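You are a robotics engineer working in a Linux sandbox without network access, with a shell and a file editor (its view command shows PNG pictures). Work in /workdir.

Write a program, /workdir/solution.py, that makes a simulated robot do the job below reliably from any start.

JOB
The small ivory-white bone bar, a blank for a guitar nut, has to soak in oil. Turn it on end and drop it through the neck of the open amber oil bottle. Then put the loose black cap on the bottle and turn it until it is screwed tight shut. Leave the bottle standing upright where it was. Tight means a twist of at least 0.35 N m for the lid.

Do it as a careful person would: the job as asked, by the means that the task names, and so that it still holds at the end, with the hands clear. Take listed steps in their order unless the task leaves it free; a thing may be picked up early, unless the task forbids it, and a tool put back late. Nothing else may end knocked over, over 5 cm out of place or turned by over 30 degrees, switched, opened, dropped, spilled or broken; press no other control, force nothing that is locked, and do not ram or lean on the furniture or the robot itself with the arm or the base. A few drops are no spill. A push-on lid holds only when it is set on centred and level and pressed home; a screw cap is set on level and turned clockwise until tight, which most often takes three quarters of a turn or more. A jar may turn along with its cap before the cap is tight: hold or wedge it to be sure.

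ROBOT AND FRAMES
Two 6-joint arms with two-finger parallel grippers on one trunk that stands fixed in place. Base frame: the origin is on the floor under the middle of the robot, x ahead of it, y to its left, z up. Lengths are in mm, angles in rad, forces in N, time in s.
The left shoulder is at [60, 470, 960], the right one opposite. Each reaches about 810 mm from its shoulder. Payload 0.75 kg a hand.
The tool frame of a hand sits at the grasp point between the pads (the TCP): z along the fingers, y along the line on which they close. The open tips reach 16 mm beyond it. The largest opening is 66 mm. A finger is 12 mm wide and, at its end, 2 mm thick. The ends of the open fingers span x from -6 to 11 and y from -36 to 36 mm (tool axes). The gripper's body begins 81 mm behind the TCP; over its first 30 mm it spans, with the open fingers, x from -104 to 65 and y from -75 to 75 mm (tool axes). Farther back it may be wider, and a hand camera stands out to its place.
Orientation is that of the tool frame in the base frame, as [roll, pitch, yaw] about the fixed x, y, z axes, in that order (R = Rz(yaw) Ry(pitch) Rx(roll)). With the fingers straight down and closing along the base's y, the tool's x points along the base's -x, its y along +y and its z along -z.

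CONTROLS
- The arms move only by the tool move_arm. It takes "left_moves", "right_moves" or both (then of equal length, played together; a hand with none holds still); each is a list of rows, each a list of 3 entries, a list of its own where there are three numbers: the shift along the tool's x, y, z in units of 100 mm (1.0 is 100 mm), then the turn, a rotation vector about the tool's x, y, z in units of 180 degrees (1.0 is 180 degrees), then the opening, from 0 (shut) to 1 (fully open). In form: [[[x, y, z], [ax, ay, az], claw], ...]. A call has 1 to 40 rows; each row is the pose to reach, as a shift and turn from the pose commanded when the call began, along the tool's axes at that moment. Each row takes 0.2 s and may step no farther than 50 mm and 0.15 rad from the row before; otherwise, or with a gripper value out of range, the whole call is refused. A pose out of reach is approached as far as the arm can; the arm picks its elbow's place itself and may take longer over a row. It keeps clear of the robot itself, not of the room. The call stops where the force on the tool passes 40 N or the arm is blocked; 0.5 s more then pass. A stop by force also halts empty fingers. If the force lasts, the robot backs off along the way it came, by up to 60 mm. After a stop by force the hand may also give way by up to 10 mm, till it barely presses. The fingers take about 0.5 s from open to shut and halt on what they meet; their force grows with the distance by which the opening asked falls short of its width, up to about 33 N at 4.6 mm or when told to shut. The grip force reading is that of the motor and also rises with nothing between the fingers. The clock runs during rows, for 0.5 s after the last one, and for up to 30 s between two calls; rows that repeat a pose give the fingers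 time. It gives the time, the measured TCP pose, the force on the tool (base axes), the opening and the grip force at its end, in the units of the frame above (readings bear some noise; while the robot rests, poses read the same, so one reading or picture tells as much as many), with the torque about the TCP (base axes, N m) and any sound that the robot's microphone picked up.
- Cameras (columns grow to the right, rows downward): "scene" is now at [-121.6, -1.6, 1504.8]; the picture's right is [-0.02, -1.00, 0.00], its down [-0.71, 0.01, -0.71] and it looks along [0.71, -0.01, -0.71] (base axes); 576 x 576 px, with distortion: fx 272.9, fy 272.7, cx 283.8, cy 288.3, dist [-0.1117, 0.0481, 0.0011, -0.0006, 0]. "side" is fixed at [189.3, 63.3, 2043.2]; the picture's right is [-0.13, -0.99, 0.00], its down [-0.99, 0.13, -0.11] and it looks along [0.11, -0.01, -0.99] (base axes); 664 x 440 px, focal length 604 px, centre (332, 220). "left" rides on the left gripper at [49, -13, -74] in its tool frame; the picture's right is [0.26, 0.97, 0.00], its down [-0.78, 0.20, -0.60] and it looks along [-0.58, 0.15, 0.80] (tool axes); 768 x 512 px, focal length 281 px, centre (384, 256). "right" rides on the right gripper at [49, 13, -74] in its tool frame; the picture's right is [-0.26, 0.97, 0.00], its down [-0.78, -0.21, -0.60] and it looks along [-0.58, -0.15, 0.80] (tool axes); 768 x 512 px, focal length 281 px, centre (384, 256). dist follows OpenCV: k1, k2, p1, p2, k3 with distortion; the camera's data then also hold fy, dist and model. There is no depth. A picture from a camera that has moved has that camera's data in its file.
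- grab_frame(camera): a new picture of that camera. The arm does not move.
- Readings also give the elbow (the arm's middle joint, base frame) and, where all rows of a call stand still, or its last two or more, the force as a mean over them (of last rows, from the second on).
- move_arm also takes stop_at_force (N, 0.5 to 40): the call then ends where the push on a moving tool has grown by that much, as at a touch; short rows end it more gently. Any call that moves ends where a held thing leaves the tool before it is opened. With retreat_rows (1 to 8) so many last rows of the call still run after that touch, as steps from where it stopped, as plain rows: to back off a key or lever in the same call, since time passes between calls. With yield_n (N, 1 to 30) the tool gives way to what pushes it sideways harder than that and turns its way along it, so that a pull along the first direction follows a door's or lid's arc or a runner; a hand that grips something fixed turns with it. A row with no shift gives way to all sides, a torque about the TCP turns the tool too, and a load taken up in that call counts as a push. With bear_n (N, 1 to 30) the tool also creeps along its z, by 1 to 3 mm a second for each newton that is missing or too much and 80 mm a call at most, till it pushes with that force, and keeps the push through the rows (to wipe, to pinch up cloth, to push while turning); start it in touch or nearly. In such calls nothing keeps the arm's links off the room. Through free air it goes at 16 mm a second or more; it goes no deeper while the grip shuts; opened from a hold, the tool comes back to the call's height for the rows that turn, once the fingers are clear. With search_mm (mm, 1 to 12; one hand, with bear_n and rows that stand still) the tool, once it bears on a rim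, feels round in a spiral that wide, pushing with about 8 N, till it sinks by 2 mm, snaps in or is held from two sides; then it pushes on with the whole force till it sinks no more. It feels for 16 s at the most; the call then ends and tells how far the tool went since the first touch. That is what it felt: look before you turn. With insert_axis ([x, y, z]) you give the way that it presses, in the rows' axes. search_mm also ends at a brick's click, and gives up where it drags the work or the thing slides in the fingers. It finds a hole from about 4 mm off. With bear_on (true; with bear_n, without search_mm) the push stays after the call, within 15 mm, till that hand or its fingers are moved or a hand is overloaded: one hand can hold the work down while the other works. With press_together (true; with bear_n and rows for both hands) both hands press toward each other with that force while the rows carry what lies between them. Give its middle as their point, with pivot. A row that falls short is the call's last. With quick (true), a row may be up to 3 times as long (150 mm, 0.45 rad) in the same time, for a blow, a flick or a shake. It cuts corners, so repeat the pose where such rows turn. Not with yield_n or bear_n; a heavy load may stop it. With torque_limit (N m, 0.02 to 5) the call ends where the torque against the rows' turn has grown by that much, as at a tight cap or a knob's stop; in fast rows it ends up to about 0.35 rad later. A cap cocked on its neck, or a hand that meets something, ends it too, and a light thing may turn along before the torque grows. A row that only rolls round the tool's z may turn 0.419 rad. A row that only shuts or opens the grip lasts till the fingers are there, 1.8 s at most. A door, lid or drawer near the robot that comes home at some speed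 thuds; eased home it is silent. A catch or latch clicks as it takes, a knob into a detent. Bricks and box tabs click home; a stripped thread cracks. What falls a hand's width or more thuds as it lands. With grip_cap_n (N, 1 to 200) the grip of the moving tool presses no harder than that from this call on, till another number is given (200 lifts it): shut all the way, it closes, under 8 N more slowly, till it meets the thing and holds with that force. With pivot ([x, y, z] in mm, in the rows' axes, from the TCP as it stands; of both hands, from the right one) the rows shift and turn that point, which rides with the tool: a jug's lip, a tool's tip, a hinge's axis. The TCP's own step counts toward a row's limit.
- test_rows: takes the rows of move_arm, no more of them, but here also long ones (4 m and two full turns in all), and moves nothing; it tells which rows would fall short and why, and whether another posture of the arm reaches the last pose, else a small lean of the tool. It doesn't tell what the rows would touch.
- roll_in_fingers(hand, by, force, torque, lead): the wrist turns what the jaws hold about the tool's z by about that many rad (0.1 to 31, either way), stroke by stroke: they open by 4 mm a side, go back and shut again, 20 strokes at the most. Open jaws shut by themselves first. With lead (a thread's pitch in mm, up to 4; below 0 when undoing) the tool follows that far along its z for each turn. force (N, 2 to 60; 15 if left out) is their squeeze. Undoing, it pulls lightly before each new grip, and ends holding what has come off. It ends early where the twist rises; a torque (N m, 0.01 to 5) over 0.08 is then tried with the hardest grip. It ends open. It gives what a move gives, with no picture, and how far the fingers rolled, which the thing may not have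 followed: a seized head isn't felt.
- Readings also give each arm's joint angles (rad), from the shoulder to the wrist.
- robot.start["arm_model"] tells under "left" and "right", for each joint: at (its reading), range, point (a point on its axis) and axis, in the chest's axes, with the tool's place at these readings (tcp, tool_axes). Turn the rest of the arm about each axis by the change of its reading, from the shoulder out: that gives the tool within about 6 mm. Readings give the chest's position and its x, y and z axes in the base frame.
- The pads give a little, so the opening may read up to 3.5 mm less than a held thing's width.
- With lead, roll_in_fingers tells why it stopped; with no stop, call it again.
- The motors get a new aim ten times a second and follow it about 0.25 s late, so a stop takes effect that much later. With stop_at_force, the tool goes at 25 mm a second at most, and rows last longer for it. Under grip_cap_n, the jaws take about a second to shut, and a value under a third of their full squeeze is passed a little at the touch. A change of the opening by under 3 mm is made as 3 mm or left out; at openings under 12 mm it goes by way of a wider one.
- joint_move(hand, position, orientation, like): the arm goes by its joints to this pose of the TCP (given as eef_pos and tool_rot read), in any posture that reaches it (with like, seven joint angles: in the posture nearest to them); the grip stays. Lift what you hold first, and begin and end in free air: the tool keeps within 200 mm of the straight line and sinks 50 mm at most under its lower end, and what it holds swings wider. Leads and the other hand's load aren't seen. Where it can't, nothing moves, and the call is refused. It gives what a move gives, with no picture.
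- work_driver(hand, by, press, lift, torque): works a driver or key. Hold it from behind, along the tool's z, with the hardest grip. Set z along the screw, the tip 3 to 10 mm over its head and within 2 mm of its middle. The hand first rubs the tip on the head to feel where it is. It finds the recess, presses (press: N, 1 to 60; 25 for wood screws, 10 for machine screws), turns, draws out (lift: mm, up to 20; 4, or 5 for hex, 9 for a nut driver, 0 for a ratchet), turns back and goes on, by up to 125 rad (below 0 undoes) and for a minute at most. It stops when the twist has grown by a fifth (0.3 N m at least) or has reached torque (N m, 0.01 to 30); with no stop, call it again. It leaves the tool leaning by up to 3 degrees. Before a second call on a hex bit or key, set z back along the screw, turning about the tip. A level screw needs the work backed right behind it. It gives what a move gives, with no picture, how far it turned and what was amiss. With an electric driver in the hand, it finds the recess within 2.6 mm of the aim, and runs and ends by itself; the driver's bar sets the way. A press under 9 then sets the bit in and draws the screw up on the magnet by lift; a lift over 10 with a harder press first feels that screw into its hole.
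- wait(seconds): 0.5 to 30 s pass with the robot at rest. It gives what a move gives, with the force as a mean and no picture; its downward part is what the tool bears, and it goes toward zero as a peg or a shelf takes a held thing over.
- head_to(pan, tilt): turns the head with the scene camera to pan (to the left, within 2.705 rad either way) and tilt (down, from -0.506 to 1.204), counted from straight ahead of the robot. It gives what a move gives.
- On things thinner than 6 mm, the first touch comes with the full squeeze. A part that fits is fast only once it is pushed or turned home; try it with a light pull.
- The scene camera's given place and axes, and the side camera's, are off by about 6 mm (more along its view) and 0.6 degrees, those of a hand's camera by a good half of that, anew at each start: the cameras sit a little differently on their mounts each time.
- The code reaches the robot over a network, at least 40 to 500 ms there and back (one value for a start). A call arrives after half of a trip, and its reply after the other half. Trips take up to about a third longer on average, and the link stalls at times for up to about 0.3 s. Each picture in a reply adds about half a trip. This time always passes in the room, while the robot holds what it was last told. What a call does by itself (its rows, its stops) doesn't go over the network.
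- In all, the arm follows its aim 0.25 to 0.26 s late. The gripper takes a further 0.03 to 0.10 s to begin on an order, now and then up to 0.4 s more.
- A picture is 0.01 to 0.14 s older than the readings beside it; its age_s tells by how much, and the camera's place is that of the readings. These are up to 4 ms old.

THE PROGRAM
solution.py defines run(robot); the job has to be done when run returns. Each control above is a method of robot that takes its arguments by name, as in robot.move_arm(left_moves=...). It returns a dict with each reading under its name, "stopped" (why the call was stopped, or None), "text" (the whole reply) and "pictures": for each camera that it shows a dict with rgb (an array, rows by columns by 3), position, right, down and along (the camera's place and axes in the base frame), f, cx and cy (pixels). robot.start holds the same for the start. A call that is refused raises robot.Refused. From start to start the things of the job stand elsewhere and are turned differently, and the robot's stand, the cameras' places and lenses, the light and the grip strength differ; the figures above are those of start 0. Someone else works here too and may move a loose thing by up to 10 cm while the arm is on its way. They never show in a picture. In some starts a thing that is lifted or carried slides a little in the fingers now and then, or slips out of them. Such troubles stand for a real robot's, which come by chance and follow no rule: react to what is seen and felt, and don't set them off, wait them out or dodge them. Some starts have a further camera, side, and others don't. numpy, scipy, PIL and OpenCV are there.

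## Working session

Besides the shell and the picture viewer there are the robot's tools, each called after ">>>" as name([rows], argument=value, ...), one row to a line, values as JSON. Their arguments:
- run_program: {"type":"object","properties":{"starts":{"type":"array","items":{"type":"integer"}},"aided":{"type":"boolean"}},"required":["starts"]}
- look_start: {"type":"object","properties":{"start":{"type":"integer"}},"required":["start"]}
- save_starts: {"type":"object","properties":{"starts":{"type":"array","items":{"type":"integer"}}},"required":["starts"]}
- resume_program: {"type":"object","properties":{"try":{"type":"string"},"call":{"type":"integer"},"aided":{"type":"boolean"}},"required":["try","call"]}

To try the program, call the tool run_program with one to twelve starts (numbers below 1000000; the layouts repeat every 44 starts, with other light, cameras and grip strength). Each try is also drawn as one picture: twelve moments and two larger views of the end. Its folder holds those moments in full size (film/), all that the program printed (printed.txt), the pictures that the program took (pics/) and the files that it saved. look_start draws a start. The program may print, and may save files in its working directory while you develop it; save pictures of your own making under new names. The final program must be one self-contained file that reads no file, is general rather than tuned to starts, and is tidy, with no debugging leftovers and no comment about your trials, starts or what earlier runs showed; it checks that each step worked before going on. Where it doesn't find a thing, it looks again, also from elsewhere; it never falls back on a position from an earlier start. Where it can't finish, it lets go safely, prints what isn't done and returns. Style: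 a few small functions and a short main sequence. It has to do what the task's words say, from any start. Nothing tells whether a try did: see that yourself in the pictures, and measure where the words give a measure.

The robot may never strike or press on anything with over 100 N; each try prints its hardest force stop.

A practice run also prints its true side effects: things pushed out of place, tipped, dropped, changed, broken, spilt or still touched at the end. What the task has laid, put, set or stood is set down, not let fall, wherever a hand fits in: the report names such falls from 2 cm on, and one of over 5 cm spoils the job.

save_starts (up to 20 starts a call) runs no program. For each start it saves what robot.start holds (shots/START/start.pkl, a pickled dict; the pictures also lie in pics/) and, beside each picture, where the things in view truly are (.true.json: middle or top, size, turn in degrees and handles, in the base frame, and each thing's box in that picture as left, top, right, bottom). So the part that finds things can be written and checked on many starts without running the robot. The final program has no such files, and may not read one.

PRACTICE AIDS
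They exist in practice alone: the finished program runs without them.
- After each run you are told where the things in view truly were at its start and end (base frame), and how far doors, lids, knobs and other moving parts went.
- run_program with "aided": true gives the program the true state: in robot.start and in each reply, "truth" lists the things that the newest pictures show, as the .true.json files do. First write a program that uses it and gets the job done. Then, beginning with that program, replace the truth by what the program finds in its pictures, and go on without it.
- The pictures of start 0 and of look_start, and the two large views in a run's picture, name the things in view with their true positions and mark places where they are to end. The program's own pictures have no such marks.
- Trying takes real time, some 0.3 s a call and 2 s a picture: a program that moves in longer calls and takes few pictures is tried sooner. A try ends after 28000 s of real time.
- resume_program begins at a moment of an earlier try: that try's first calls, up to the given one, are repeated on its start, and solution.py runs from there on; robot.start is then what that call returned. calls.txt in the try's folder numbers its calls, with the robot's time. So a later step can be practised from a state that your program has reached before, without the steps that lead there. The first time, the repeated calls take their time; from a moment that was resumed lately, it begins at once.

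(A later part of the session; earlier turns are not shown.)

```bash
cd /workdir; cat src/a_geom.py src/b_kin.py src/c_view.py
```

```text
"""Drop the bone nut blank into the oil bottle and screw the cap on tight.

Both arms first calibrate themselves on the wood grain of the bench, so that hand cameras and fingers share one
exact frame. Lengths are in mm, angles in rad, poses are 4 x 4 matrices in that frame.
"""
import itertools
from contextlib import contextmanager, suppress
from dataclasses import dataclass

import cv2
import numpy as np
from numpy.linalg import inv, norm
from scipy.ndimage import map_coordinates
from scipy.spatial.distance import cdist
from scipy.spatial.transform import Rotation

X, Y, Z = np.eye(3)
DEG = np.pi / 180
BENCH = 900.0                                   # height of the bench top


class Failed(Exception):
    """A step could not be done."""


# ---------------------------------------------------------------- geometry

def rot(axis, angle=1.0):
    return cv2.Rodrigues(np.asarray(axis, float) * angle)[0]


def rotvec(R):
    return Rotation.from_matrix(R[:3, :3]).as_rotvec()


def frame(R=np.eye(3), p=(0, 0, 0)):
    T = np.eye(4)
    T[:3, :3], T[:3, 3] = R, p
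    return T


def twist(x):
    return frame(rot(x[:3]), x[3:6])


def apply(T, points):
    return np.asarray(points, float) @ T[:3, :3].T + T[:3, 3]


def shifted(T, by):
    return frame(p=by) @ T


def between(A, B, step):
    """Poses on the straight way from A to B, at most step apart."""
    shift, turn = B[:3, 3] - A[:3, 3], rotvec(inv(A) @ B)
    n = int(max(norm(shift) / step, norm(turn) / 0.06)) + 1
    return [frame(A[:3, :3] @ rot(turn, k / n), A[:3, 3] + shift * k / n) for k in range(1, n + 1)]


def aim(heading, pitch, roll=0.0):
    """Tool axes with the fingers swung up from straight down by pitch, toward heading."""
    return rot(Z, heading) @ rot(Y, -pitch) @ np.diag([-1.0, 1, -1]) @ rot(Z, roll)


def fit(residual, sigma, widths):
    """Robust Gauss-Newton fit with Gaussian priors round zero; one step for each outlier width."""
    x = np.zeros(len(sigma))
    for width in widths:
        r = residual(x)
        J = np.array([(residual(x + step) - r) * 1e3 for step in np.diag(sigma * 1e-3)]).T
        Jw = 0.1 * J.T / (width ** 2 + r ** 2)
        x -= sigma * np.linalg.solve(Jw @ J + np.eye(len(x)), Jw @ r + x / sigma)
    return x
# ---------------------------------------------------------------- one arm

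JOINTS = [0, 1, 3, 4, 5, 6]
PARK = np.array([0, -0.337, 1.585, 0, 1.9, 0])


class Kinematics:
    """Closed-form model of an arm, and the errors (base, joint zeros, camera mount) between readings and truth."""

    def __init__(self, start, name):
        model = start["arm_model"][name]
        points = np.array(model["point"])
        upper = points[3] - points[1]
        self.name, self.sign = name, model["axis"][0][2]
        self.shoulder = points[1] + start["chest position"]
        self.links = norm(upper), norm(points[5] - points[3]), norm(model["tcp"] - points[5])
        self.bend = np.arctan2(upper @ rot(Z, self.sign * model["at"][0]) @ X, upper[2]) - model["at"][1]
        self.limits = np.array(model["range"])[JOINTS]
        self.set_errors(np.zeros(17))

    def set_errors(self, x):
        self.base = frame(p=self.shoulder) @ twist(x[:6]) @ frame(p=-self.shoulder)
        self.zeros = np.r_[0, x[6:11]]
        self.mount = twist(x[11:])

    def fk(self, q):
        turn = rot(Z, self.sign * q[0])
        forearm = turn @ rot(Y, q[1] + q[2] - np.pi / 2)
        R = forearm @ rot(X, self.sign * q[3]) @ rot(Y, q[4]) @ rot(X, self.sign * q[5]) @ rot(Y, np.pi / 2)
        directions = [turn @ rot(Y, q[1] + self.bend) @ Z, forearm[:, 0], R[:, 2]]
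        return frame(R, self.shoulder + np.dot(self.links, directions))

    def ik(self, T):
        """The joint angles for T, with the wrist bent the way it is at the start; infinite if T is out of reach."""
        a, b, hand = self.links
        wrist = T[:3, 3] - T[:3, 2] * hand - self.shoulder
        d = norm(wrist)
        if not 100 < d < a + b:
            return np.full(6, np.inf)
        heading, rise = np.arctan2(wrist[1], wrist[0]), np.arcsin(wrist[2] / d)
        lift = np.pi / 2 - rise - np.arccos((a * a + d * d - b * b) / (2 * a * d)) - self.bend
        dip = np.arccos((b * b + d * d - a * a) / (2 * b * d)) - rise
        M = (rot(Z, heading) @ rot(Y, dip)).T @ T[:3, :3] @ rot(Y, -np.pi / 2)
        return np.array([self.sign * heading, lift, dip + np.pi / 2 - lift, self.sign * np.arctan2(M[1, 0], -M[2, 0]),
                         np.arccos(np.clip(M[0, 0], -1, 1)), self.sign * np.arctan2(M[0, 1], M[0, 2])])

    def true_pose(self, q):
        return self.base @ self.fk(q + self.zeros)

    def joints_for(self, T):
        """The joint readings at which the tool truly is at T."""
        q = self.ik(inv(self.base) @ T) - self.zeros
        if np.any(q < self.limits[:, 0] + 0.06) or np.any(q > self.limits[:, 1] - 0.06) or q[4] < 0.1:
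            raise Failed(f"a pose is out of the {self.name} arm's reach")
        return q

    def stretch(self, T):
        return norm(T[:3, 3] - T[:3, 2] * self.links[2] - self.shoulder)

    def bearing(self, point):
        return np.arctan2(point[1] - self.shoulder[1], point[0] - self.shoulder[0])

    def lag(self, q):
        """How far each joint's command must be off its place to move it backward, and forward."""
        arm = norm((apply(self.fk(q), -100 * Z) - self.shoulder)[:2])
        return np.array([[-2, -0.080 * arm, -12, -2, -4, -3], [2, -0.009 * arm, -2, 2, 4, 3]]) / 1000


# ---------------------------------------------------------------- pictures

MAP_ORIGIN, MAP_STEP, MAP_SIZE = np.array([210.0, -480.0]), 0.8, (720, 1200)


class View:
    """A hand camera's picture with the camera's true pose."""

    def __init__(self, arm, q, picture):
        self.arm, self.q, rgb = arm, q, picture["rgb"].astype(np.float32)
        self.rgb = rgb  #DEV
        axes = np.array([picture[key] for key in ("right", "down", "along")]).T
        self.read = frame(Rotation.from_matrix(axes).as_matrix(), picture["position"])
        f = picture["f"]
        self.K = np.array([[f, 0, picture["cx"] - 0.5], [0, f, picture["cy"] - 0.5], [0, 0, 1]])
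        self.colour = np.log(cv2.GaussianBlur(rgb, (0, 0), 0.6) + 20)
        self.level = self.colour[..., 1:].mean(2)
        self.pale = self.level > np.percentile(self.level, 92) - 0.55
        self.glare = (rgb.min(2) > 250).mean()
        self.update()

    def update(self):
        self.T = self.arm.true_pose(self.q) @ inv(self.arm.fk(self.q)) @ self.read @ self.arm.mount
        self.eye, self.rays = self.T[:3, 3], (self.T[:3, :3] @ inv(self.K)).T

    def project(self, points):
        p = (points - self.eye) @ self.T[:3, :3] @ self.K.T
        return p[..., :2] / np.maximum(p[..., 2:], 1e-3)

    def on_bench(self, pixels):
        rays = pixels @ self.rays[:2] + self.rays[2]
        return self.eye + rays * (BENCH - self.eye[2]) / rays[:, 2:]

    def from_above(self, image, z=BENCH):
        """The image laid onto the plane at height z; zero where that is not seen, or only at a flat angle."""
        corner = np.r_[MAP_ORIGIN, z] - self.eye
        H = self.K @ self.T[:3, :3].T @ np.c_[X * MAP_STEP, Y * MAP_STEP, corner]
        out = cv2.warpPerspective(image.astype(np.float32), H, MAP_SIZE, flags=cv2.WARP_INVERSE_MAP | cv2.INTER_LINEAR)
        i, j = np.arange(MAP_SIZE[0])[None], np.arange(MAP_SIZE[1])[:, None]
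        far = np.hypot(corner[0] + i * MAP_STEP, corner[1] + j * MAP_STEP) > -2 * corner[2]
        out[far | (H[2, 0] * i + H[2, 1] * j + H[2, 2] < 1)] = 0
        return out


def shrunk(mask, radius):
    return cv2.erode(mask.astype(np.uint8), cv2.getStructuringElement(cv2.MORPH_ELLIPSE, (2 * radius + 1,) * 2))


def masked_blur(image, mask, sigma):
    mask = mask.astype(np.float32)
    return cv2.GaussianBlur(image * mask, (0, 0), sigma) / (cv2.GaussianBlur(mask, (0, 0), sigma) + 1e-4)


# ---------------------------------------------------------------- calibration

ERROR_SIZES = np.r_[0.7 * DEG, 0.7 * DEG, 2 * DEG, 2, 2, 2, [3 * DEG] * 5, [0.4 * DEG] * 3, 3, 3, 5]


def grain_features(view):
    """SIFT features of the bench's grain seen from above: places on the bench, pixels, descriptors."""
    mask = view.from_above(shrunk(view.pale, 3)) > 0.99
    if mask.sum() < 5000:
        return None
    level = view.from_above(view.level)
    grain = (masked_blur(level, mask, 0.8) - masked_blur(level, mask, 6)) * mask
    grain = np.clip(128 + 22 * grain / (np.median(np.abs(grain[mask])) + 1e-4), 0, 255).astype(np.uint8)
    sift = cv2.SIFT_create(1200, contrastThreshold=0.01, edgeThreshold=20)
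    keys, descriptors = sift.detectAndCompute(grain, shrunk(mask, 6))
    if len(keys) < 20:
        return None
    places = MAP_ORIGIN + MAP_STEP * np.array([key.pt for key in keys])
    return places, view.project(np.c_[places, np.full(len(places), BENCH)]), descriptors


def match_grain(a, b):
    """Pixels of the same spots of the bench in two views."""
    near = (cdist(a[0], b[0]) < 90).astype(np.uint8)
    best = cv2.BFMatcher().knnMatch(a[2], b[2], 2, mask=near)
    pairs = np.array([(m[0].queryIdx, m[0].trainIdx) for m in best
                      if len(m) == 2 and m[0].distance < 0.8 * m[1].distance])
    if len(pairs) < 12:
        return None
    good = cv2.findHomography(a[0][pairs[:, 0]], b[0][pairs[:, 1]], cv2.RANSAC, 1.5)[1].ravel() > 0
    pairs = pairs[good][::1 + good.sum() // 80]
    return (a[1][pairs[:, 0]], b[1][pairs[:, 1]]) if len(pairs) >= 10 else None


def calibrate(arms, views):
    """Fits both arms' errors so that all views agree on the bench.

    Returns the spots of bare bench that agree, and for each arm how many of its views take part.
    """
    seen = [(view, features) for view in views if (features := grain_features(view))]
    links = [(v, w, *pixels) for (v, a), (w, b) in itertools.combinations(seen, 2) if (pixels := match_grain(a, b))]
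    if not links:
        return np.zeros((0, 2)), [0, 0]

    def gaps(x):
        for arm, errors in zip(arms, x.reshape(2, -1)):
            arm.set_errors(errors)
        for view in views:
            view.update()
        return [np.c_[w.project(v.on_bench(a)) - b, v.project(w.on_bench(b)) - a] for v, w, a, b in links]

    x = fit(lambda x: np.concatenate(gaps(x)).ravel(), np.tile(ERROR_SIZES, 2), [30, 10, 3, 1, 0.5, 0.5])
    agree = [norm(gap, axis=1) < 1.5 for gap in gaps(x)]
    calibrate.x = x; calibrate.med = np.median(np.abs(np.concatenate(gaps(x))))  #DEV
    used = {view for link, good in zip(links, agree) if good.mean() > 0.5 for view in link[:2]}
    spots = np.concatenate([v.on_bench(a[good])[:, :2] for (v, _, a, _), good in zip(links, agree)])
    return spots, [sum(view.arm is arm for view in used) for arm in arms]
```

```bash
cd /workdir; cat src/d_see.py
```

```text
# ---------------------------------------------------------------- things

def cylinder(radius, *heights):
    return np.array([radius * rot(Z, k * np.pi / 16) @ X + z * Z for k in range(32) for z in heights])


def box(*spans):
    return np.array(list(itertools.product(*spans)), float)


@dataclass(eq=False)
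class Thing:
    """A thing's shape, in a frame on the bench under its middle."""
    name: str
    parts: list                 # convex outlines, each with the mix of log colours that rises from outside to inside
    patch: tuple                # height, length and width of the level patch by which it is spotted from above
    least: float                # the share of its outlines that must show
    balls: list                 # (x, y, z, radius) that fill it, to keep clear of
    pose: np.ndarray = None


RIM = 128.0                     # height of the bottle's mouth
BRIGHT, WARM, AMBER = np.array([[0, 0.5, 0.5], [2, 0, -1], [1, 0, -1]])
RING = [(cylinder(13.6, 110, 111.5), -2 * WARM), (cylinder(10.9, 110.8), 2 * WARM)]     # black, round the bottle's neck
CAPPED = [(cylinder(14, 110, RIM + 5), -1.5 * (WARM + 2 * AMBER))]
SHOULDER = [(np.r_[cylinder(23.8, 70, 80), cylinder(11.5, 108)], 2.5 * AMBER)]


def bottle_shape():
    balls = [(0, 0, z, r) for z, r in ((5, 25), (25, 25), (45, 25), (65, 25), (85, 22), (105, 15), (118, 15))]
    return Thing("bottle", RING, (80, 40, 40), 0.5, balls)


def cap_shape():
    return Thing("cap", [(cylinder(14, 0, 16), -2.5 * BRIGHT)], (8, 24, 24), 0.7, [(0, 0, 3, 16)])


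def bar_shape(height=9):
    """The bar lying on its narrow side, 9 high, or on its broad side, 5 high."""
    width = 14 - height
    top = box((-22, 22), (-width / 2, width / 2), [height])
    return Thing("bar", [(top, 8 * BRIGHT)], (height, 42, width - 1), 0.78, [(x, 0, 3, 7) for x in (-17, -6, 6, 17)])


def balls_of(*things):
    return np.concatenate([np.c_[apply(t.pose, np.array(t.balls)[:, :3]), np.array(t.balls)[:, 3]]
                           for t in things if t.pose is not None] + [[(0, 0, 0, 0)]])


ON_BENCH = np.diag([0, 0, 0.04, 1, 1, 0])[2:5]
IN_FINGERS = np.diag([0, 0.04, 0, 1, 0, 1])[1::2]


def outline(view, corners):
    """Points round the silhouette of a convex shape, and their outward directions in the picture."""
    pixels = view.project(corners).astype(np.float32)
    ring = cv2.convexHull(pixels, returnPoints=False).ravel()
    ring = np.r_[ring, ring[0]]
    sides = np.diff(pixels[ring], axis=0)
    way = np.r_[0, np.cumsum(norm(sides, axis=1))]
    at = (np.arange(80) + 0.5) / 80 * way[-1]
    along = sides[np.searchsorted(way, at) - 1]
    points = np.array([np.interp(at, way, c) for c in corners[ring].T]).T
    return points, along[:, ::-1] * [1, -1] / norm(along, axis=1, keepdims=True)


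def contrast(view, parts, poses, gap):
    """For each pose, the share of the parts' outlines that lies on edges of the picture; without a mix, on any edge."""
    scores, moves = [], poses @ inv(poses[0])
    for corners, mix in parts:
        level = np.where(view.arm.clear, view.level if mix is None else view.colour @ mix, np.nan)
        points, out = outline(view, apply(poses[0], corners))
        pixels = view.project(points @ moves[:, :3, :3].transpose(0, 2, 1) + moves[:, None, :3, 3])
        inner, outer = (map_coordinates(level, (pixels + side * gap * out).T[::-1], order=1, cval=np.nan)
                        for side in (-1, 1))
        rise = np.nan_to_num(inner - outer)
        scores.append(np.tanh(4 * np.abs(rise) if mix is None else rise).mean(0))
    return np.mean(scores, 0)


def settle(views, parts, pose, freedoms):
    """Searches ever finer along the freedoms (twists in the thing's frame) for the pose that fits the views best."""
    for reach, scale, gap in ((5, 1.7, 2.5), (2, 1, 2), (3, 0.4, 1.5), (2, 0.15, 1.2)):
        steps = itertools.product(sorted(range(-reach, reach + 1), key=abs), repeat=len(freedoms))
        poses = pose @ np.array([twist(step @ freedoms * scale) for step in steps])
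        pose = poses[sum(contrast(view, parts, poses, gap) for view in views).argmax()]
    scores = sorted(contrast(view, parts, pose[None], 1.8)[0] for view in views)
    return pose, np.mean(scores[-1 - len(scores) // 8:])


def candidates(thing, views, bench):
    """The likeliest poses of a thing on the bench, from all views laid over each other at its height."""
    (height, length, width), gain = thing.patch, thing.parts[0][1].sum()
    total = count = 0
    for view in views:
        mask = view.from_above(view.arm.clear, BENCH + height) > 0.99
        level = view.from_above(view.level, BENCH + height)
        total = total + np.tanh((level - masked_blur(level, mask & (view.from_above(view.pale, BENCH + height) > 0.5), 20)) * gain) * mask
        count = count + mask
    merged = (total / (count + 0.5)).astype(np.float32)
    grid = np.dstack(np.meshgrid(*[np.arange(-45, 46) * MAP_STEP] * 2))
    yaws, answers = np.arange(0, np.pi, 0.13) if length > width else [0], []
    for yaw in yaws:
        beyond = (np.abs(grid @ rot(Z, yaw)[:2, :2]) - [length / 2, width / 2]).max(2)
        inner, outer = beyond < 0, (beyond > 1) & (beyond < 3 + width / 3)
        answers.append(cv2.filter2D(merged, -1, inner / inner.sum() - outer / outer.sum()))
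    best = np.max(answers, 0) * bench
    for _ in range(4):
        j, i = np.unravel_index(best.argmax(), best.shape)
        cv2.circle(best, (int(i), int(j)), 30, 0, -1)
        yield frame(rot(Z, yaws[np.argmax([a[j, i] for a in answers])]), np.r_[MAP_ORIGIN + MAP_STEP * np.array([i, j]), BENCH])


def bench_map(spots):
    """The part of the map that the spots span."""
    hull = cv2.convexHull(((spots - MAP_ORIGIN) / MAP_STEP).astype(np.int32))
    return cv2.fillConvexPoly(np.zeros(MAP_SIZE[::-1], np.uint8), hull, 1)
```

```bash
cd /workdir; cat src/e_arm.py src/f_plan.py
```

```text
# ---------------------------------------------------------------- moving an arm

OPEN = 66.0
FINGERS = np.array([[(-8, 30, -20), (12, 42, 16)], [(-8, -42, -20), (12, -30, 16)],
                    [(-25, 30, -81), (27, 68, -20)], [(-25, -68, -81), (27, -30, -20)]])
BODY = np.array([[(-45, -75, -130), (65, 75, -81)], [(-104, -35, -130), (0, 35, -81)],
                 [(-45, -45, -240), (45, 45, -130)], [(36, -28, -88), (56, 28, -62)]])
BODY_CORNERS = np.concatenate([box(*part.T) for part in BODY])
HIGH = 1060.0                                   # a hand that travels keeps above this


def lowest(T):
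    return min(apply(T, BODY_CORNERS)[:, 2].min(), T[2, 3] - 35)


def clearance(T, balls):
    """The least gap between the open hand and some balls (x, y, z, radius)."""
    centres, parts = apply(inv(T), balls[:, :3])[:, None], np.r_[FINGERS, BODY]
    return (norm(centres - np.clip(centres, parts[:, 0], parts[:, 1]), axis=2) - balls[:, 3:]).min()


class Arm(Kinematics):
    """An arm that is moved by true poses."""

    def __init__(self, robot, name):
        super().__init__(robot.start, name)
        self.robot, self.opening, self.other, self.clear = robot, OPEN, None, None
        self.note(robot.start)
        self.command = self.q

    def note(self, reply):
        position, turn, joints, self.width = (reply[f"{self.name}_{key}"] for key in
                                              ("eef_pos", "tool_rot", "joint angles", "gripper_width"))
        joints = np.array(joints)[JOINTS]
        finer = self.ik(frame(Rotation.from_euler("xyz", turn).as_matrix(), position))
        self.q = finer if np.abs(finer - joints).max() < 0.03 else joints

    @property
    def pose(self):
        return self.true_pose(self.q)

    def call(self, control, **arguments):
        try:
            reply = getattr(self.robot, control)(**arguments)
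        except self.robot.Refused as refusal:
            raise Failed(f"the {self.name} arm refused to move: {refusal}")
        for arm in (self, self.other):
            arm.note(reply)
            if reply["stopped"]:                # after a stop both arms are told to stay where they are
                arm.command = arm.q + arm.lag(arm.q).mean(0)
        if reply["stopped"]:
            raise Failed(f"the {self.name} arm {reply['stopped']}")
        return reply

    def look(self):
        """A picture from where the hand is; if the bench is burnt out in it, the best of three."""
        self.call("wait", seconds=0.5)
        views = []
        while not views or len(views) < 3 and views[-1].glare > 0.08:
            views.append(View(self, self.q, self.robot.grab_frame(camera=self.name)["pictures"][self.name]))
        return min(views, key=lambda view: view.glare)

    def send(self, commands, openings, **options):
        """One call of move_arm, from the first joint command through the others."""
        steps = inv(self.fk(commands[0])) @ np.array([self.fk(q) for q in commands[1:]])
        rows = [[(step[:3, 3] / 100).tolist(), (rotvec(step) / np.pi).tolist(), float(opening / OPEN)]
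                for step, opening in zip(steps, openings)]
        self.command = commands[-1]
        return self.call("move_arm", **{f"{self.name}_moves": rows}, **options)

    def follow(self, path):
        """Moves through joint angles, each joint commanded ahead by the lag that it has in its direction."""
        at, lead, commands = self.q, self.command - self.q, [self.command]
        for q in path:
            moves = np.abs(q - at) > 0.001
            lead, at = np.where(moves, np.where(q < at, *self.lag(q)), lead), np.where(moves, q, at)
            step = inv(self.fk(commands[-1])) @ self.fk(at + lead)
            rows = int(max(norm(step[:3, 3]) / 45, norm(rotvec(step)) / 0.14)) + 1
            commands += list(np.linspace(commands[-1], at + lead, rows + 1)[1:])
        for first in range(0, len(commands) - 1, 20):
            self.send(commands[first:first + 21], [self.opening] * 20)

    def trace(self, poses):
        path = [self.joints_for(T) for T in poses]
        if np.abs(np.diff([self.q] + path, axis=0)).max() > 0.7:
            raise Failed(f"the {self.name} wrist cannot follow the way")
        self.follow(path)

    def glide(self, T, step=10, corrections=3):
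        """Goes straight to T, and corrects what the soft joints have left."""
        self.trace(between(self.pose, T, step))
        for _ in range(corrections):
            error = inv(T) @ self.pose
            if norm(error[:3, 3]) < 0.9 and norm(rotvec(error)) < 0.012:
                return
            if norm(error[:3, 3]) > 13:
                raise Failed(f"something is in the {self.name} hand's way")
            self.command = self.slack()
            self.trace([T])

    def slack(self):
        """The command nearest to the present one with which the arm presses on nothing."""
        return self.q + np.clip(self.command - self.q, *self.lag(self.q))

    def let_go(self, opening=OPEN):
        self.send([self.command, self.slack()], [self.opening])
        self.grip(opening)

    def grip(self, opening, **options):
        """Opens or shuts the fingers slowly. Returns the width that they come to."""
        steps = int(abs(opening - self.opening) / 7)
        openings = np.r_[np.linspace(self.width, opening, steps + 1)[1:], [opening] * 4]
        self.opening = opening
        self.send([self.command] * (len(openings) + 1), openings, **options)
        return self.width

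    def roll(self, angle, rows, rest=0, **options):
        """Turns the last joint, clockwise as seen from the wrist. Returns the torque about the vertical."""
        turn = np.r_[np.linspace(0, angle, rows + 1), [angle] * rest]
        commands = self.command + np.outer(turn, [0, 0, 0, 0, 0, self.sign])
        return self.send(commands, [self.opening] * (rows + rest), **options)[f"{self.name}_wrist_torque"][2]

    def raised(self, q, height):
        """q with the whole arm swung up at the shoulder till the hand is above height."""
        while lowest(self.true_pose(q)) < height and q[1] > self.limits[1, 0] + 0.1:
            q = q - [0, 0.02, 0, 0, 0, 0]
        return q

    def travel(self, q):
        """Goes up, over everything on the bench to above q, and down to it."""
        for height in HIGH + np.arange(0, 250, 20):
            start, end = self.raised(self.q, height), self.raised(q, height)
            if min(lowest(self.true_pose(way)) for way in np.linspace(start, end, 20)) > HIGH - 10:
                break
        for goal, step in ((start, 0.035), (end, 0.06), (q, 0.035)):
            rows = int(np.abs((goal - self.q) * [1, 1, 1, 0.5, 0.5, 0.5]).max() / step + 0.7)
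            self.follow(np.linspace(self.q, goal, rows + 1)[1:])

    def park(self):
        """Takes the open hand out of the way. The last, absolute move makes the command known exactly again."""
        self.opening = OPEN
        if norm(self.q - PARK) > 0.2:
            self.travel(PARK)
        if self.command is not PARK:
            self.command, T = PARK, self.fk(PARK)
            self.call("joint_move", hand=self.name, position=T[:3, 3].tolist(), like=np.insert(PARK, 2, 0).tolist(),
                      orientation=Rotation.from_matrix(T[:3, :3]).as_euler("xyz").tolist())


# ---------------------------------------------------------------- choosing poses

def cheapest(options, what):
    best = min(options, key=lambda option: option[0], default=(np.inf,))
    if best[0] == np.inf:
        raise Failed(f"found no way to {what}")
    return best


def strain(arm, T):
    """How badly T suits the arm: far stretched, with a straight wrist, or near the ends of its joints."""
    try:
        q, stretch = np.abs(arm.joints_for(T)), arm.stretch(T)
    except Failed:
        return np.inf
    cost = (max(stretch - 480, 0) ** 2 + max(270 - stretch, 0) ** 2) / 500 if stretch < 585 else np.inf
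    return cost + q[3] + 60 * max(0.3 - q[4], 0) + 60 * max(q[3] - 2.7, q[5] - 2.8, 0)


def effort(arm, T, balls):
    """What it costs to come down to T: strain, and nearness to the bench and to the balls."""
    cost = strain(arm, T)
    if cost == np.inf:
        return cost
    gap = min(clearance(shifted(T, height * Z), balls) for height in range(0, 150, 25))
    gap = min(gap, apply(T, BODY_CORNERS)[:, 2].min() - BENCH)
    return cost + max(25 - gap, 0) ** 2 / 20 if gap > 5 else np.inf


def pinch(point, heading, pitch, gap):
    """The tool pose with the fingertips round point, and their lowest corner gap above the bench."""
    R = aim(heading, pitch)
    position = point - R @ [2, 0, 12]
    position[2] = BENCH + gap + 16 * np.cos(pitch) + 6 * np.sin(pitch)
    return frame(R, position)


def bar_grasps(bar, arm):
    """Ways to take the bar by one end: cost, tool pose, and the pose of its other end in the tool.

    With a skew, the fingers turn the bar as they shut.
    """
    middle = apply(bar.pose, Z * bar.patch[0] / 2)
    for end, pitch, skew in itertools.product((1, -1), np.arange(10, 55, 8) * DEG, np.arange(-3, 4) * 17 * DEG):
        along, hold = end * bar.pose[:3, 0], 13 - 4 * abs(skew)
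        heading, point = np.arctan2(along[1], along[0]), middle - hold * along
        foot = frame(rot(Z, heading) @ rot(Y, -np.pi / 2), middle + 22 * along)
        yield (130 * abs(skew) ** 3 + 6 * abs(pitch - 0.6), pinch(point, heading + skew, pitch, 1),
               inv(pinch(point, heading, pitch, 1)) @ foot)


def cap_grasps(cap, arm):
    """Ways to take the cap: cost, tool pose, and the pose of its underside in the tool."""
    centre = cap.pose[:3, 3]
    for pitch, turn in itertools.product(np.arange(0, 60, 8) * DEG, np.arange(-6, 7) * 20 * DEG):
        heading = arm.bearing(centre) + turn
        T = pinch(centre + 3 * np.sin(pitch) * rot(Z, heading) @ X, heading, pitch, 3)
        yield 6 * pitch + abs(turn), T, inv(T) @ frame(rot(Z, heading), centre)


def bottle_grasp(arm, point, turn=0.3, pitch=1.3):
    return frame(aim(arm.bearing(point) + turn, pitch), np.r_[point[:2], BENCH + 60]) @ frame(p=-4 * Z)


def over_mouth(bottle, turn, height):
    return frame(rot(Z, turn), bottle.pose[:3, 3] + (RIM + height) * Z)


def turn_over_mouth(arm, foot, bottle):
    """How best to turn a held thing over the bottle, so that the other hand sees it from the side: cost, turn."""
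    sight = rot(Z, arm.other.bearing(bottle.pose[:3, 3])) @ X
    poses = {turn: over_mouth(bottle, turn, 15) @ inv(foot) for turn in np.arange(24) * 15 * DEG}
    return min((strain(arm, T) + 15 * (T[:3, 0] @ sight) ** 2 + 15 * (T[:3, 2] @ sight) ** 2, turn)
               for turn, T in poses.items())


def lookout(arm, point, heading=None):
    """Joint angles at which the hand's camera looks down at point, if possible along heading or against it."""
    options = []
    for turn, roll, pitch in itertools.product(np.arange(-3, 4) * 15 * DEG, (2.7, -2.7, np.pi), (1.05, 0.8)):
        way = arm.bearing(point) + turn
        R = aim(way, pitch, roll)
        for distance in (140, 190):
            T = frame(R, point - distance * R[:, 2])
            cost = 0 if heading is None else 30 * np.sin(way - heading) ** 2 - 20 * pitch
            options.append((cost + strain(arm, T) + abs(turn) + distance / 20, T))
    return arm.joints_for(cheapest(options, "look there")[1])
```

```bash
cd /workdir; cat src/g_job.py
```

```text
# ---------------------------------------------------------------- the two arms and the bench

# Stations of a hand, from its shoulder: bearing (degrees), radius, height, pitch and roll (degrees).
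CALIBRATION_STATIONS = [(45, 400, 1100, 0, 0), (52, 490, 1100, 25, 0), (58, 490, 1100, 25, -85), (36, 490, 1100, 25, 85),
                        (45, 400, 1100, 0, 100), (45, 500, 1100, 20, 160)]
SEARCH_STATIONS = [(25, 560, 1125, 52, 160), (47, 590, 1125, 52, 160), (66, 560, 1125, 52, 160), (55, 440, 1125, 52, 160),
                   (40, 620, 1140, 65, 160)]


class Cell:
    """Both arms and what is known of the things on the bench."""

    def __init__(self, robot):
        left, right = self.arms = [Arm(robot, name) for name in ("left", "right")]
        left.other, right.other = right, left
        self.bottle, self.bar, self.cap = bottle_shape(), bar_shape(), cap_shape()
        self.bench = self.home = None
        self.swings = itertools.cycle((0, 6, -6))

    @property
    def things(self):
        """The things that are still loose on the bench."""
        return [thing for thing in (self.bottle, self.bar, self.cap) if thing]

    def balls(self, but=None):
        return balls_of(*(thing for thing in self.things if thing is not but))

    def tour(self, stations):
        """Pictures from the stations, by one hand after the other; each tour is swung a little to another side."""
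        views, swing = [], next(self.swings)
        for arm in self.arms:
            arm.other.park()
            for bearing, radius, height, pitch, roll in stations:
                heading = arm.sign * (bearing + swing) * DEG
                position = np.r_[arm.shoulder[:2], height] + radius * rot(Z, heading) @ X
                T = frame(aim(heading, pitch * DEG, arm.sign * roll * DEG), position)
                arm.travel(arm.ik(T))
                views.append(arm.look())
        self.arms[1].park()
        return views

    def survey(self):
        """Calibrates the arms, and finds the bench and the things on it."""
        views = self.tour(CALIBRATION_STATIONS + SEARCH_STATIONS)
        spots, counts = calibrate(self.arms, views)
        if min(counts) < 7:
            raise Failed("too little of the bench was seen to calibrate the arms")
        self.bench = bench_map(spots)
        for arm in self.arms:
            arm.clear = shrunk(np.any([view.pale for view in views if view.arm is arm], 0), 2)
        self.search_all(views)

    def confirm(self, thing, views, pose):
        """Whether the views show the thing near pose; if so, that is its pose from now on."""
        pose, score = settle(views, thing.parts, pose, ON_BENCH[thing is not self.bar:])
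        if score > thing.least:
            thing.pose = pose
        return score > thing.least

    def search(self, thing, views):
        thing.pose = None
        return any(self.confirm(thing, views, pose) for pose in candidates(thing, views, self.bench))

    def search_all(self, views):
        for thing in self.things:
            if not self.search(thing, views) and thing is self.bar:
                self.bar = bar_shape(14 - thing.patch[0])
                self.search(self.bar, views)

    def on_bench(self, point, margin):
        i, j = ((point[:2] - MAP_ORIGIN) / MAP_STEP).astype(int)
        n = int(margin / MAP_STEP)
        return min(i, j) >= n and self.bench[j - n:j + n + 1, i - n:i + n + 1].all()

    def check(self, thing, *arms):
        """Measures the thing anew from where these hands are. Returns their views."""
        for _ in range(2):
            views = [arm.look() for arm in arms]
            if self.confirm(thing, views, thing.pose):
                return views
        raise Failed(f"the {thing.name} is no longer where it was")

    def place_of(self, thing):
        if thing.pose is None:
            raise Failed(f"the {thing.name} was not found")
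        return thing.pose[:3, 3]


# ---------------------------------------------------------------- the bottle

def work_place(cell):
    """Where one hand can hold the bottle while the other comes straight down on it: the holder and the place."""
    now, balls, options = cell.place_of(cell.bottle), cell.balls(but=cell.bottle), []
    home = now if cell.home is None else cell.home
    for holder, x, y in itertools.product(cell.arms, range(270, 520, 15), range(-300, 301, 15)):
        place, turner = np.array([x, y, BENCH]), holder.other
        if cell.on_bench(place, 45):
            cost = strain(turner, frame(aim(turner.bearing(place), 0), place + (RIM + 15) * Z))
            cost += sum(strain(holder, bottle_grasp(holder, point)) for point in (home, now, place))
            room = norm(balls[:, :2] - place[:2], axis=1).min()
            options.append((cost + norm(place - now) / 60 + max(130 - room, 0) ** 2 / 150, holder, place))
    return cheapest(options, "place the bottle for both hands")[1:]


def way_round(cell, holder, start, end):
    """Points from start to end that keep the bottle on the bench and clear of the other things."""
    balls, options = cell.balls(but=cell.bottle), []
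    for dx, dy in itertools.product(range(-150, 151, 15), repeat=2):
        corner = (start + end) / 2 + [dx, dy, 0]
        points = np.r_[np.linspace(start, corner, 25), np.linspace(corner, end, 25)[1:]]
        gaps = (cdist(points[:, :2], balls[:, :2]) - balls[:, 3]).min(1) - 24
        if cell.on_bench(corner, 30):
            cost = norm(corner - start) + norm(end - corner) + (np.maximum(18 - gaps, 0) ** 2).sum()
            options.append((cost + np.hypot(dx, dy) / 50 + 8 * strain(holder, bottle_grasp(holder, corner)), points))
    return cheapest(options, "carry the bottle")[1]


def look_at_bottle(cell, arm):
    arm.other.park()
    arm.opening = OPEN
    arm.travel(arm.raised(lookout(arm, cell.place_of(cell.bottle) + RIM * Z), HIGH))
    cell.check(cell.bottle, arm)


def hold_bottle(cell, holder, way, pitches):
    """Takes the bottle round its body, so that it can be carried along the way. Returns the grasp's turn and pitch."""
    balls, bottle = cell.balls(but=cell.bottle), cell.bottle
    _, turn, pitch = cheapest(((max(effort(holder, bottle_grasp(holder, point, turn, pitch), balls) for point in way[::6])
                                + 3 * abs(turn) - 10 * pitch, turn, pitch)
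                               for turn in np.arange(-6, 7) * 0.1 for pitch in pitches), "hold the bottle")
    look_at_bottle(cell, holder)
    T = bottle_grasp(holder, bottle.pose[:3, 3], turn, pitch)
    holder.travel(holder.joints_for(T @ frame(p=-55 * Z)))
    seen, score = settle([holder.look()], bottle.parts + SHOULDER, bottle.pose, ON_BENCH[1:])
    if score < 0.26:
        raise Failed("the bottle is no longer where it was")
    holder.glide(T @ frame(p=apply(inv(T), seen[:3, 3]) * Y))
    if not 41 < holder.grip(0) < 52:
        raise Failed("the bottle is not in the fingers")
    return turn, pitch


def leave_bottle(holder):
    holder.let_go()
    holder.glide(holder.pose @ frame(p=-55 * Z), corrections=0)


def move_bottle(cell, holder, place):
    """Carries the bottle just above the bench and stands it at place."""
    way = way_round(cell, holder, cell.place_of(cell.bottle), place)
    grasp = hold_bottle(cell, holder, way, (1.1, 1.2, 1.3))
    cell.home = way[0] if cell.home is None else cell.home
    poses = [shifted(bottle_grasp(holder, point, *grasp), 12 * Z) for point in way]
    try:
        holder.glide(shifted(holder.pose, 12 * Z), 4, corrections=1)
        holder.trace(poses[1:])
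        tr('carried', holder.pose[:3, 3] - poses[-1][:3, 3], holder.width); holder.look()  #DEV
    finally:
        holder.glide(shifted(holder.pose, (BENCH + 56 - holder.pose[2, 3]) * Z), 3, corrections=0)
        cell.bottle.pose = frame(p=np.r_[apply(holder.pose, 4 * Z)[:2], BENCH])
        leave_bottle(holder)


def bring_bottle(cell):
    """Sees to it that the bottle stands where both hands can work on it. Returns the hand that is to hold it."""
    holder, place = work_place(cell)
    tr('work place', holder.name, place)  #DEV
    if norm(place - cell.place_of(cell.bottle)) > 25:
        move_bottle(cell, holder, place)
    return holder


def return_bottle(cell):
    """Stands the bottle back where it was."""
    if cell.home is not None:
        holder = min(cell.arms, key=lambda arm: sum(strain(arm, bottle_grasp(arm, point))
                                                    for point in (cell.home, cell.place_of(cell.bottle))))
        if norm(cell.place_of(cell.bottle) - cell.home) > 12:
            move_bottle(cell, holder, cell.home)
        look_at_bottle(cell, holder)
        if norm(cell.place_of(cell.bottle) - cell.home) > 12:
            raise Failed("the bottle is not back in its place")


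# ---------------------------------------------------------------- the bar and the cap

def choose_grasp(cell, thing, grasps):
    """The hand and the grasp that suit both the thing's place and the bottle's: hand, tool pose, foot."""
    cell.place_of(thing)
    balls, options, turns = cell.balls(but=thing), [], {}
    for arm in cell.arms:
        for cost, T, foot in grasps(thing, arm):
            cost += effort(arm, T, balls)
            if cost < np.inf:
                key = arm.name, round(foot[2, 2], 2)
                turns[key] = turns.get(key) or turn_over_mouth(arm, foot, cell.bottle)
                options.append((cost + turns[key][0], arm, T, foot))
    return cheapest(options, f"take the {thing.name}")[1:]


@contextmanager
def picked_up(cell, thing, grasps, widths):
    """Takes the thing and gives the hand and the thing's foot in it; lays it back if what follows fails."""
    (arm, T, foot), before = choose_grasp(cell, thing, grasps), thing.pose
    tr('pick', thing.name, arm.name, 'pitch %.0f' % (np.arccos(-T[2, 2]) / DEG))  #DEV
    arm.other.park()
    arm.opening = OPEN
    arm.travel(arm.joints_for(shifted(T, 40 * Z)))
    cell.check(thing, arm)
    T = thing.pose @ inv(before) @ T
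    arm.glide(shifted(T, 10 * Z), corrections=1)
    arm.glide(T, 4, corrections=2)
    arm.grip(0, grip_cap_n=5)
    if not widths[0] < arm.grip(0, grip_cap_n=200) < widths[1]:
        raise Failed(f"the {thing.name} is not in the fingers")
    foot = frame(p=(inv(arm.pose) @ T @ foot - foot)[:3, 3] * [1, 0, 1]) @ foot
    try:
        arm.glide(shifted(T, 40 * Z), corrections=0)
        yield arm, foot
    except Failed:
        if arm.opening == 0 and arm.grip(0) > widths[0]:
            arm.glide(shifted(arm.pose, 25 * Z), corrections=0)
            arm.other.park()
            arm.travel(arm.joints_for(shifted(T, 40 * Z)))
            arm.glide(shifted(T, 15 * Z), corrections=1)
            arm.glide(shifted(T, -2 * Z), 3, corrections=0)
        raise


def seen_in_fingers(views, arm, foot, corners):
    """The foot of the held thing in the tool as the views show it, for the thing may have slid."""
    pivot = frame(p=12 * Z)
    parts = [(apply(inv(pivot) @ foot, corners), None)]
    pose, score = max((settle(views, parts, arm.pose @ pivot @ frame(rot(Y, tilt)), IN_FINGERS) for tilt in (0, -0.45, 0.45)),
                      key=lambda found: found[1])
    if score < 0.45 or arm.width < 2:
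        raise Failed("nothing is seen in the fingers")
    tr('in hand', (inv(foot) @ inv(arm.pose) @ pose @ inv(pivot) @ foot)[:3:2, 3], '%.0fd %.2f' % (rotvec(inv(arm.pose) @ pose)[1] / DEG, score))  #DEV
    return inv(arm.pose) @ pose @ inv(pivot) @ foot


def peck(arm, at_rim):
    """Lowers the hand from just above at_rim. Returns whether it sinks well below."""
    arm.glide(shifted(at_rim, 4 * Z), 4, corrections=2)
    for push, depth in ((10, 2.5), (15, 6)):
        arm.glide(shifted(at_rim, -push * Z), 2, corrections=0)
        tr('PECK', (arm.pose[:3, 3] - at_rim[:3, 3]).round())  #DEV
        if arm.pose[2, 3] > at_rim[2, 3] - depth:
            return False
    return True


def lower_onto_neck(cell, arm, foot, corners):
    """Lines the held thing up with the neck under both hands' cameras, and lowers it. Returns its foot in the tool.

    Where it meets the rim, it is lifted and tried again a little to one side.
    """
    bottle, watcher = cell.bottle, arm.other
    turn = turn_over_mouth(arm, foot, bottle)[1]
    arm.travel(arm.joints_for(over_mouth(bottle, turn, 25) @ inv(foot)))
    watcher.travel(lookout(watcher, apply(bottle.pose, RIM * Z), turn + np.pi / 2))
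    for k in range(18):
        if k % 3 == 0:
            arm.glide(over_mouth(bottle, turn, 18) @ inv(foot), corrections=0)
            foot = seen_in_fingers(cell.check(bottle, watcher, arm), arm, foot, corners)
        if peck(arm, shifted(over_mouth(bottle, turn, 0) @ inv(foot), 0.6 * np.sqrt(k) * rot(Z, 2.4 * k) @ X)):
            return foot
    raise Failed("it keeps meeting the bottle's rim")


def drop_bar(cell):
    """Turns the bar on end, and lets it go when its foot is seen inside the neck."""
    bring_bottle(cell)
    height, width = cell.bar.patch[0], 14 - cell.bar.patch[0]
    corners = box((-height / 2, height / 2), (-width / 2, width / 2), (0, 44))
    with picked_up(cell, cell.bar, bar_grasps, (2, 11)) as (arm, foot):
        foot = lower_onto_neck(cell, arm, foot, corners)
        x, y, z = (inv(cell.bottle.pose) @ arm.pose @ seen_in_fingers([arm.other.look()], arm, foot, corners))[:3, 3]
        tr('BAR AT', np.array([x, y, z - RIM]))  #DEV
        if np.hypot(x, y) > 7 or z > RIM - 4:
            raise Failed("the bar is not inside the neck")
        arm.let_go(25)
    cell.bar = None
    arm.glide(shifted(arm.pose, 35 * Z), corrections=0)


def set_cap(cell):
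    """Sets the cap level onto the neck."""
    bring_bottle(cell)
    with picked_up(cell, cell.cap, cap_grasps, (24, 29)) as (arm, foot):
        lower_onto_neck(cell, arm, foot, cylinder(14, 0, 16))
        arm.let_go(45)
    cell.cap, cell.bottle.parts, cell.bottle.least = None, CAPPED, 0.3
    arm.glide(shifted(arm.pose, 40 * Z), corrections=0)


def twist_tight(turner):
    """Turns on in small steps. Returns the twist that the cap then holds."""
    twists = [0]
    while len(twists) < 14 and twists[-1] < 0.55:
        twists.append(turner.roll(0.05, 2, rest=3))
    tr('TWISTS', twists, turner.robot.last[turner.other.name + '_wrist_torque'])  #DEV
    return max(twists)


def press_down(holder):
    holder.glide(shifted(holder.pose, -6 * Z), 3, corrections=0)


def screw_cap(cell):
    """One hand holds the bottle down on the bench while the other turns the cap, stroke by stroke, till it is tight."""
    holder = bring_bottle(cell)
    turner, bottle = holder.other, cell.bottle
    hold_bottle(cell, holder, [cell.place_of(bottle)], [1.35])
    press_down(holder)
    R = aim(np.arctan2(-holder.pose[1, 2], -holder.pose[0, 2]), 0, -0.9)
    turner.opening = 40
    turner.travel(turner.joints_for(frame(R, bottle.pose[:3, 3] + (RIM + 40) * Z)))
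    cell.check(bottle, turner)
    turner.glide(frame(R, bottle.pose[:3, 3] + (RIM + 8) * Z), 5)
    start, stiff = turner.q[5], False
    for _ in range(10):
        if not 24 < turner.grip(0) < 29:
            raise Failed("the cap is not between the fingers")
        if stiff and twist_tight(turner) > 0.45:
            break
        try:
            turner.roll(1.8 - turner.sign * (turner.q[5] - start), 18, torque_limit=0.3)
            stiff = False
        except Failed:
            stiff = True
            press_down(holder)
        tr('stroke', turner.sign * (turner.q[5] - start), turner.pose[:3, 3], holder.pose[:3, 3])  #DEV
        turner.grip(40)
        turner.roll(turner.sign * (start - turner.command[5]), 10)
    else:
        raise Failed("the cap does not get tight")
    turner.grip(40)
    turner.look()  #DEV
    turner.glide(shifted(turner.pose, 40 * Z), corrections=0)
    turner.park()
    leave_bottle(holder)
    holder.park()


# ---------------------------------------------------------------- the job

ATTEMPTS = 3


def withdraw(cell):
    """Opens both hands and takes them away, the higher one first."""
    for arm in sorted(cell.arms, key=lambda arm: -arm.pose[2, 3]):
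        with suppress(Failed):
            if norm(arm.q - PARK) > 0.2:
                arm.let_go()
                arm.glide(arm.pose @ frame(p=-50 * Z), corrections=0)
        with suppress(Failed):
            arm.park()


def attempt(cell, name, step):
    """Tries a step; after a failure it clears the bench, finds the things anew and tries again."""
    for count in range(ATTEMPTS):
        try:
            if count and cell.bench is not None:
                cell.search_all(cell.tour(SEARCH_STATIONS))
            step(cell)
            return True
        except Failed as failure:
            print(f"Could not {name}: {failure}.")
            tr('FAILED', failure)  #DEV
            withdraw(cell)
    return False


def run(robot):
    cell = Cell(robot)
    steps = {"find the things": Cell.survey, "drop the bar into the bottle": drop_bar, "put the cap on": set_cap,
             "screw the cap tight": screw_cap}
    undone = list(itertools.dropwhile(lambda name: attempt(cell, name, steps[name]), steps))
    if not attempt(cell, "stand the bottle back", return_bottle):
        undone.append("stand the bottle back")
    withdraw(cell)
    print(f"Not done: {', '.join(undone)}." if undone else "Done.")
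```

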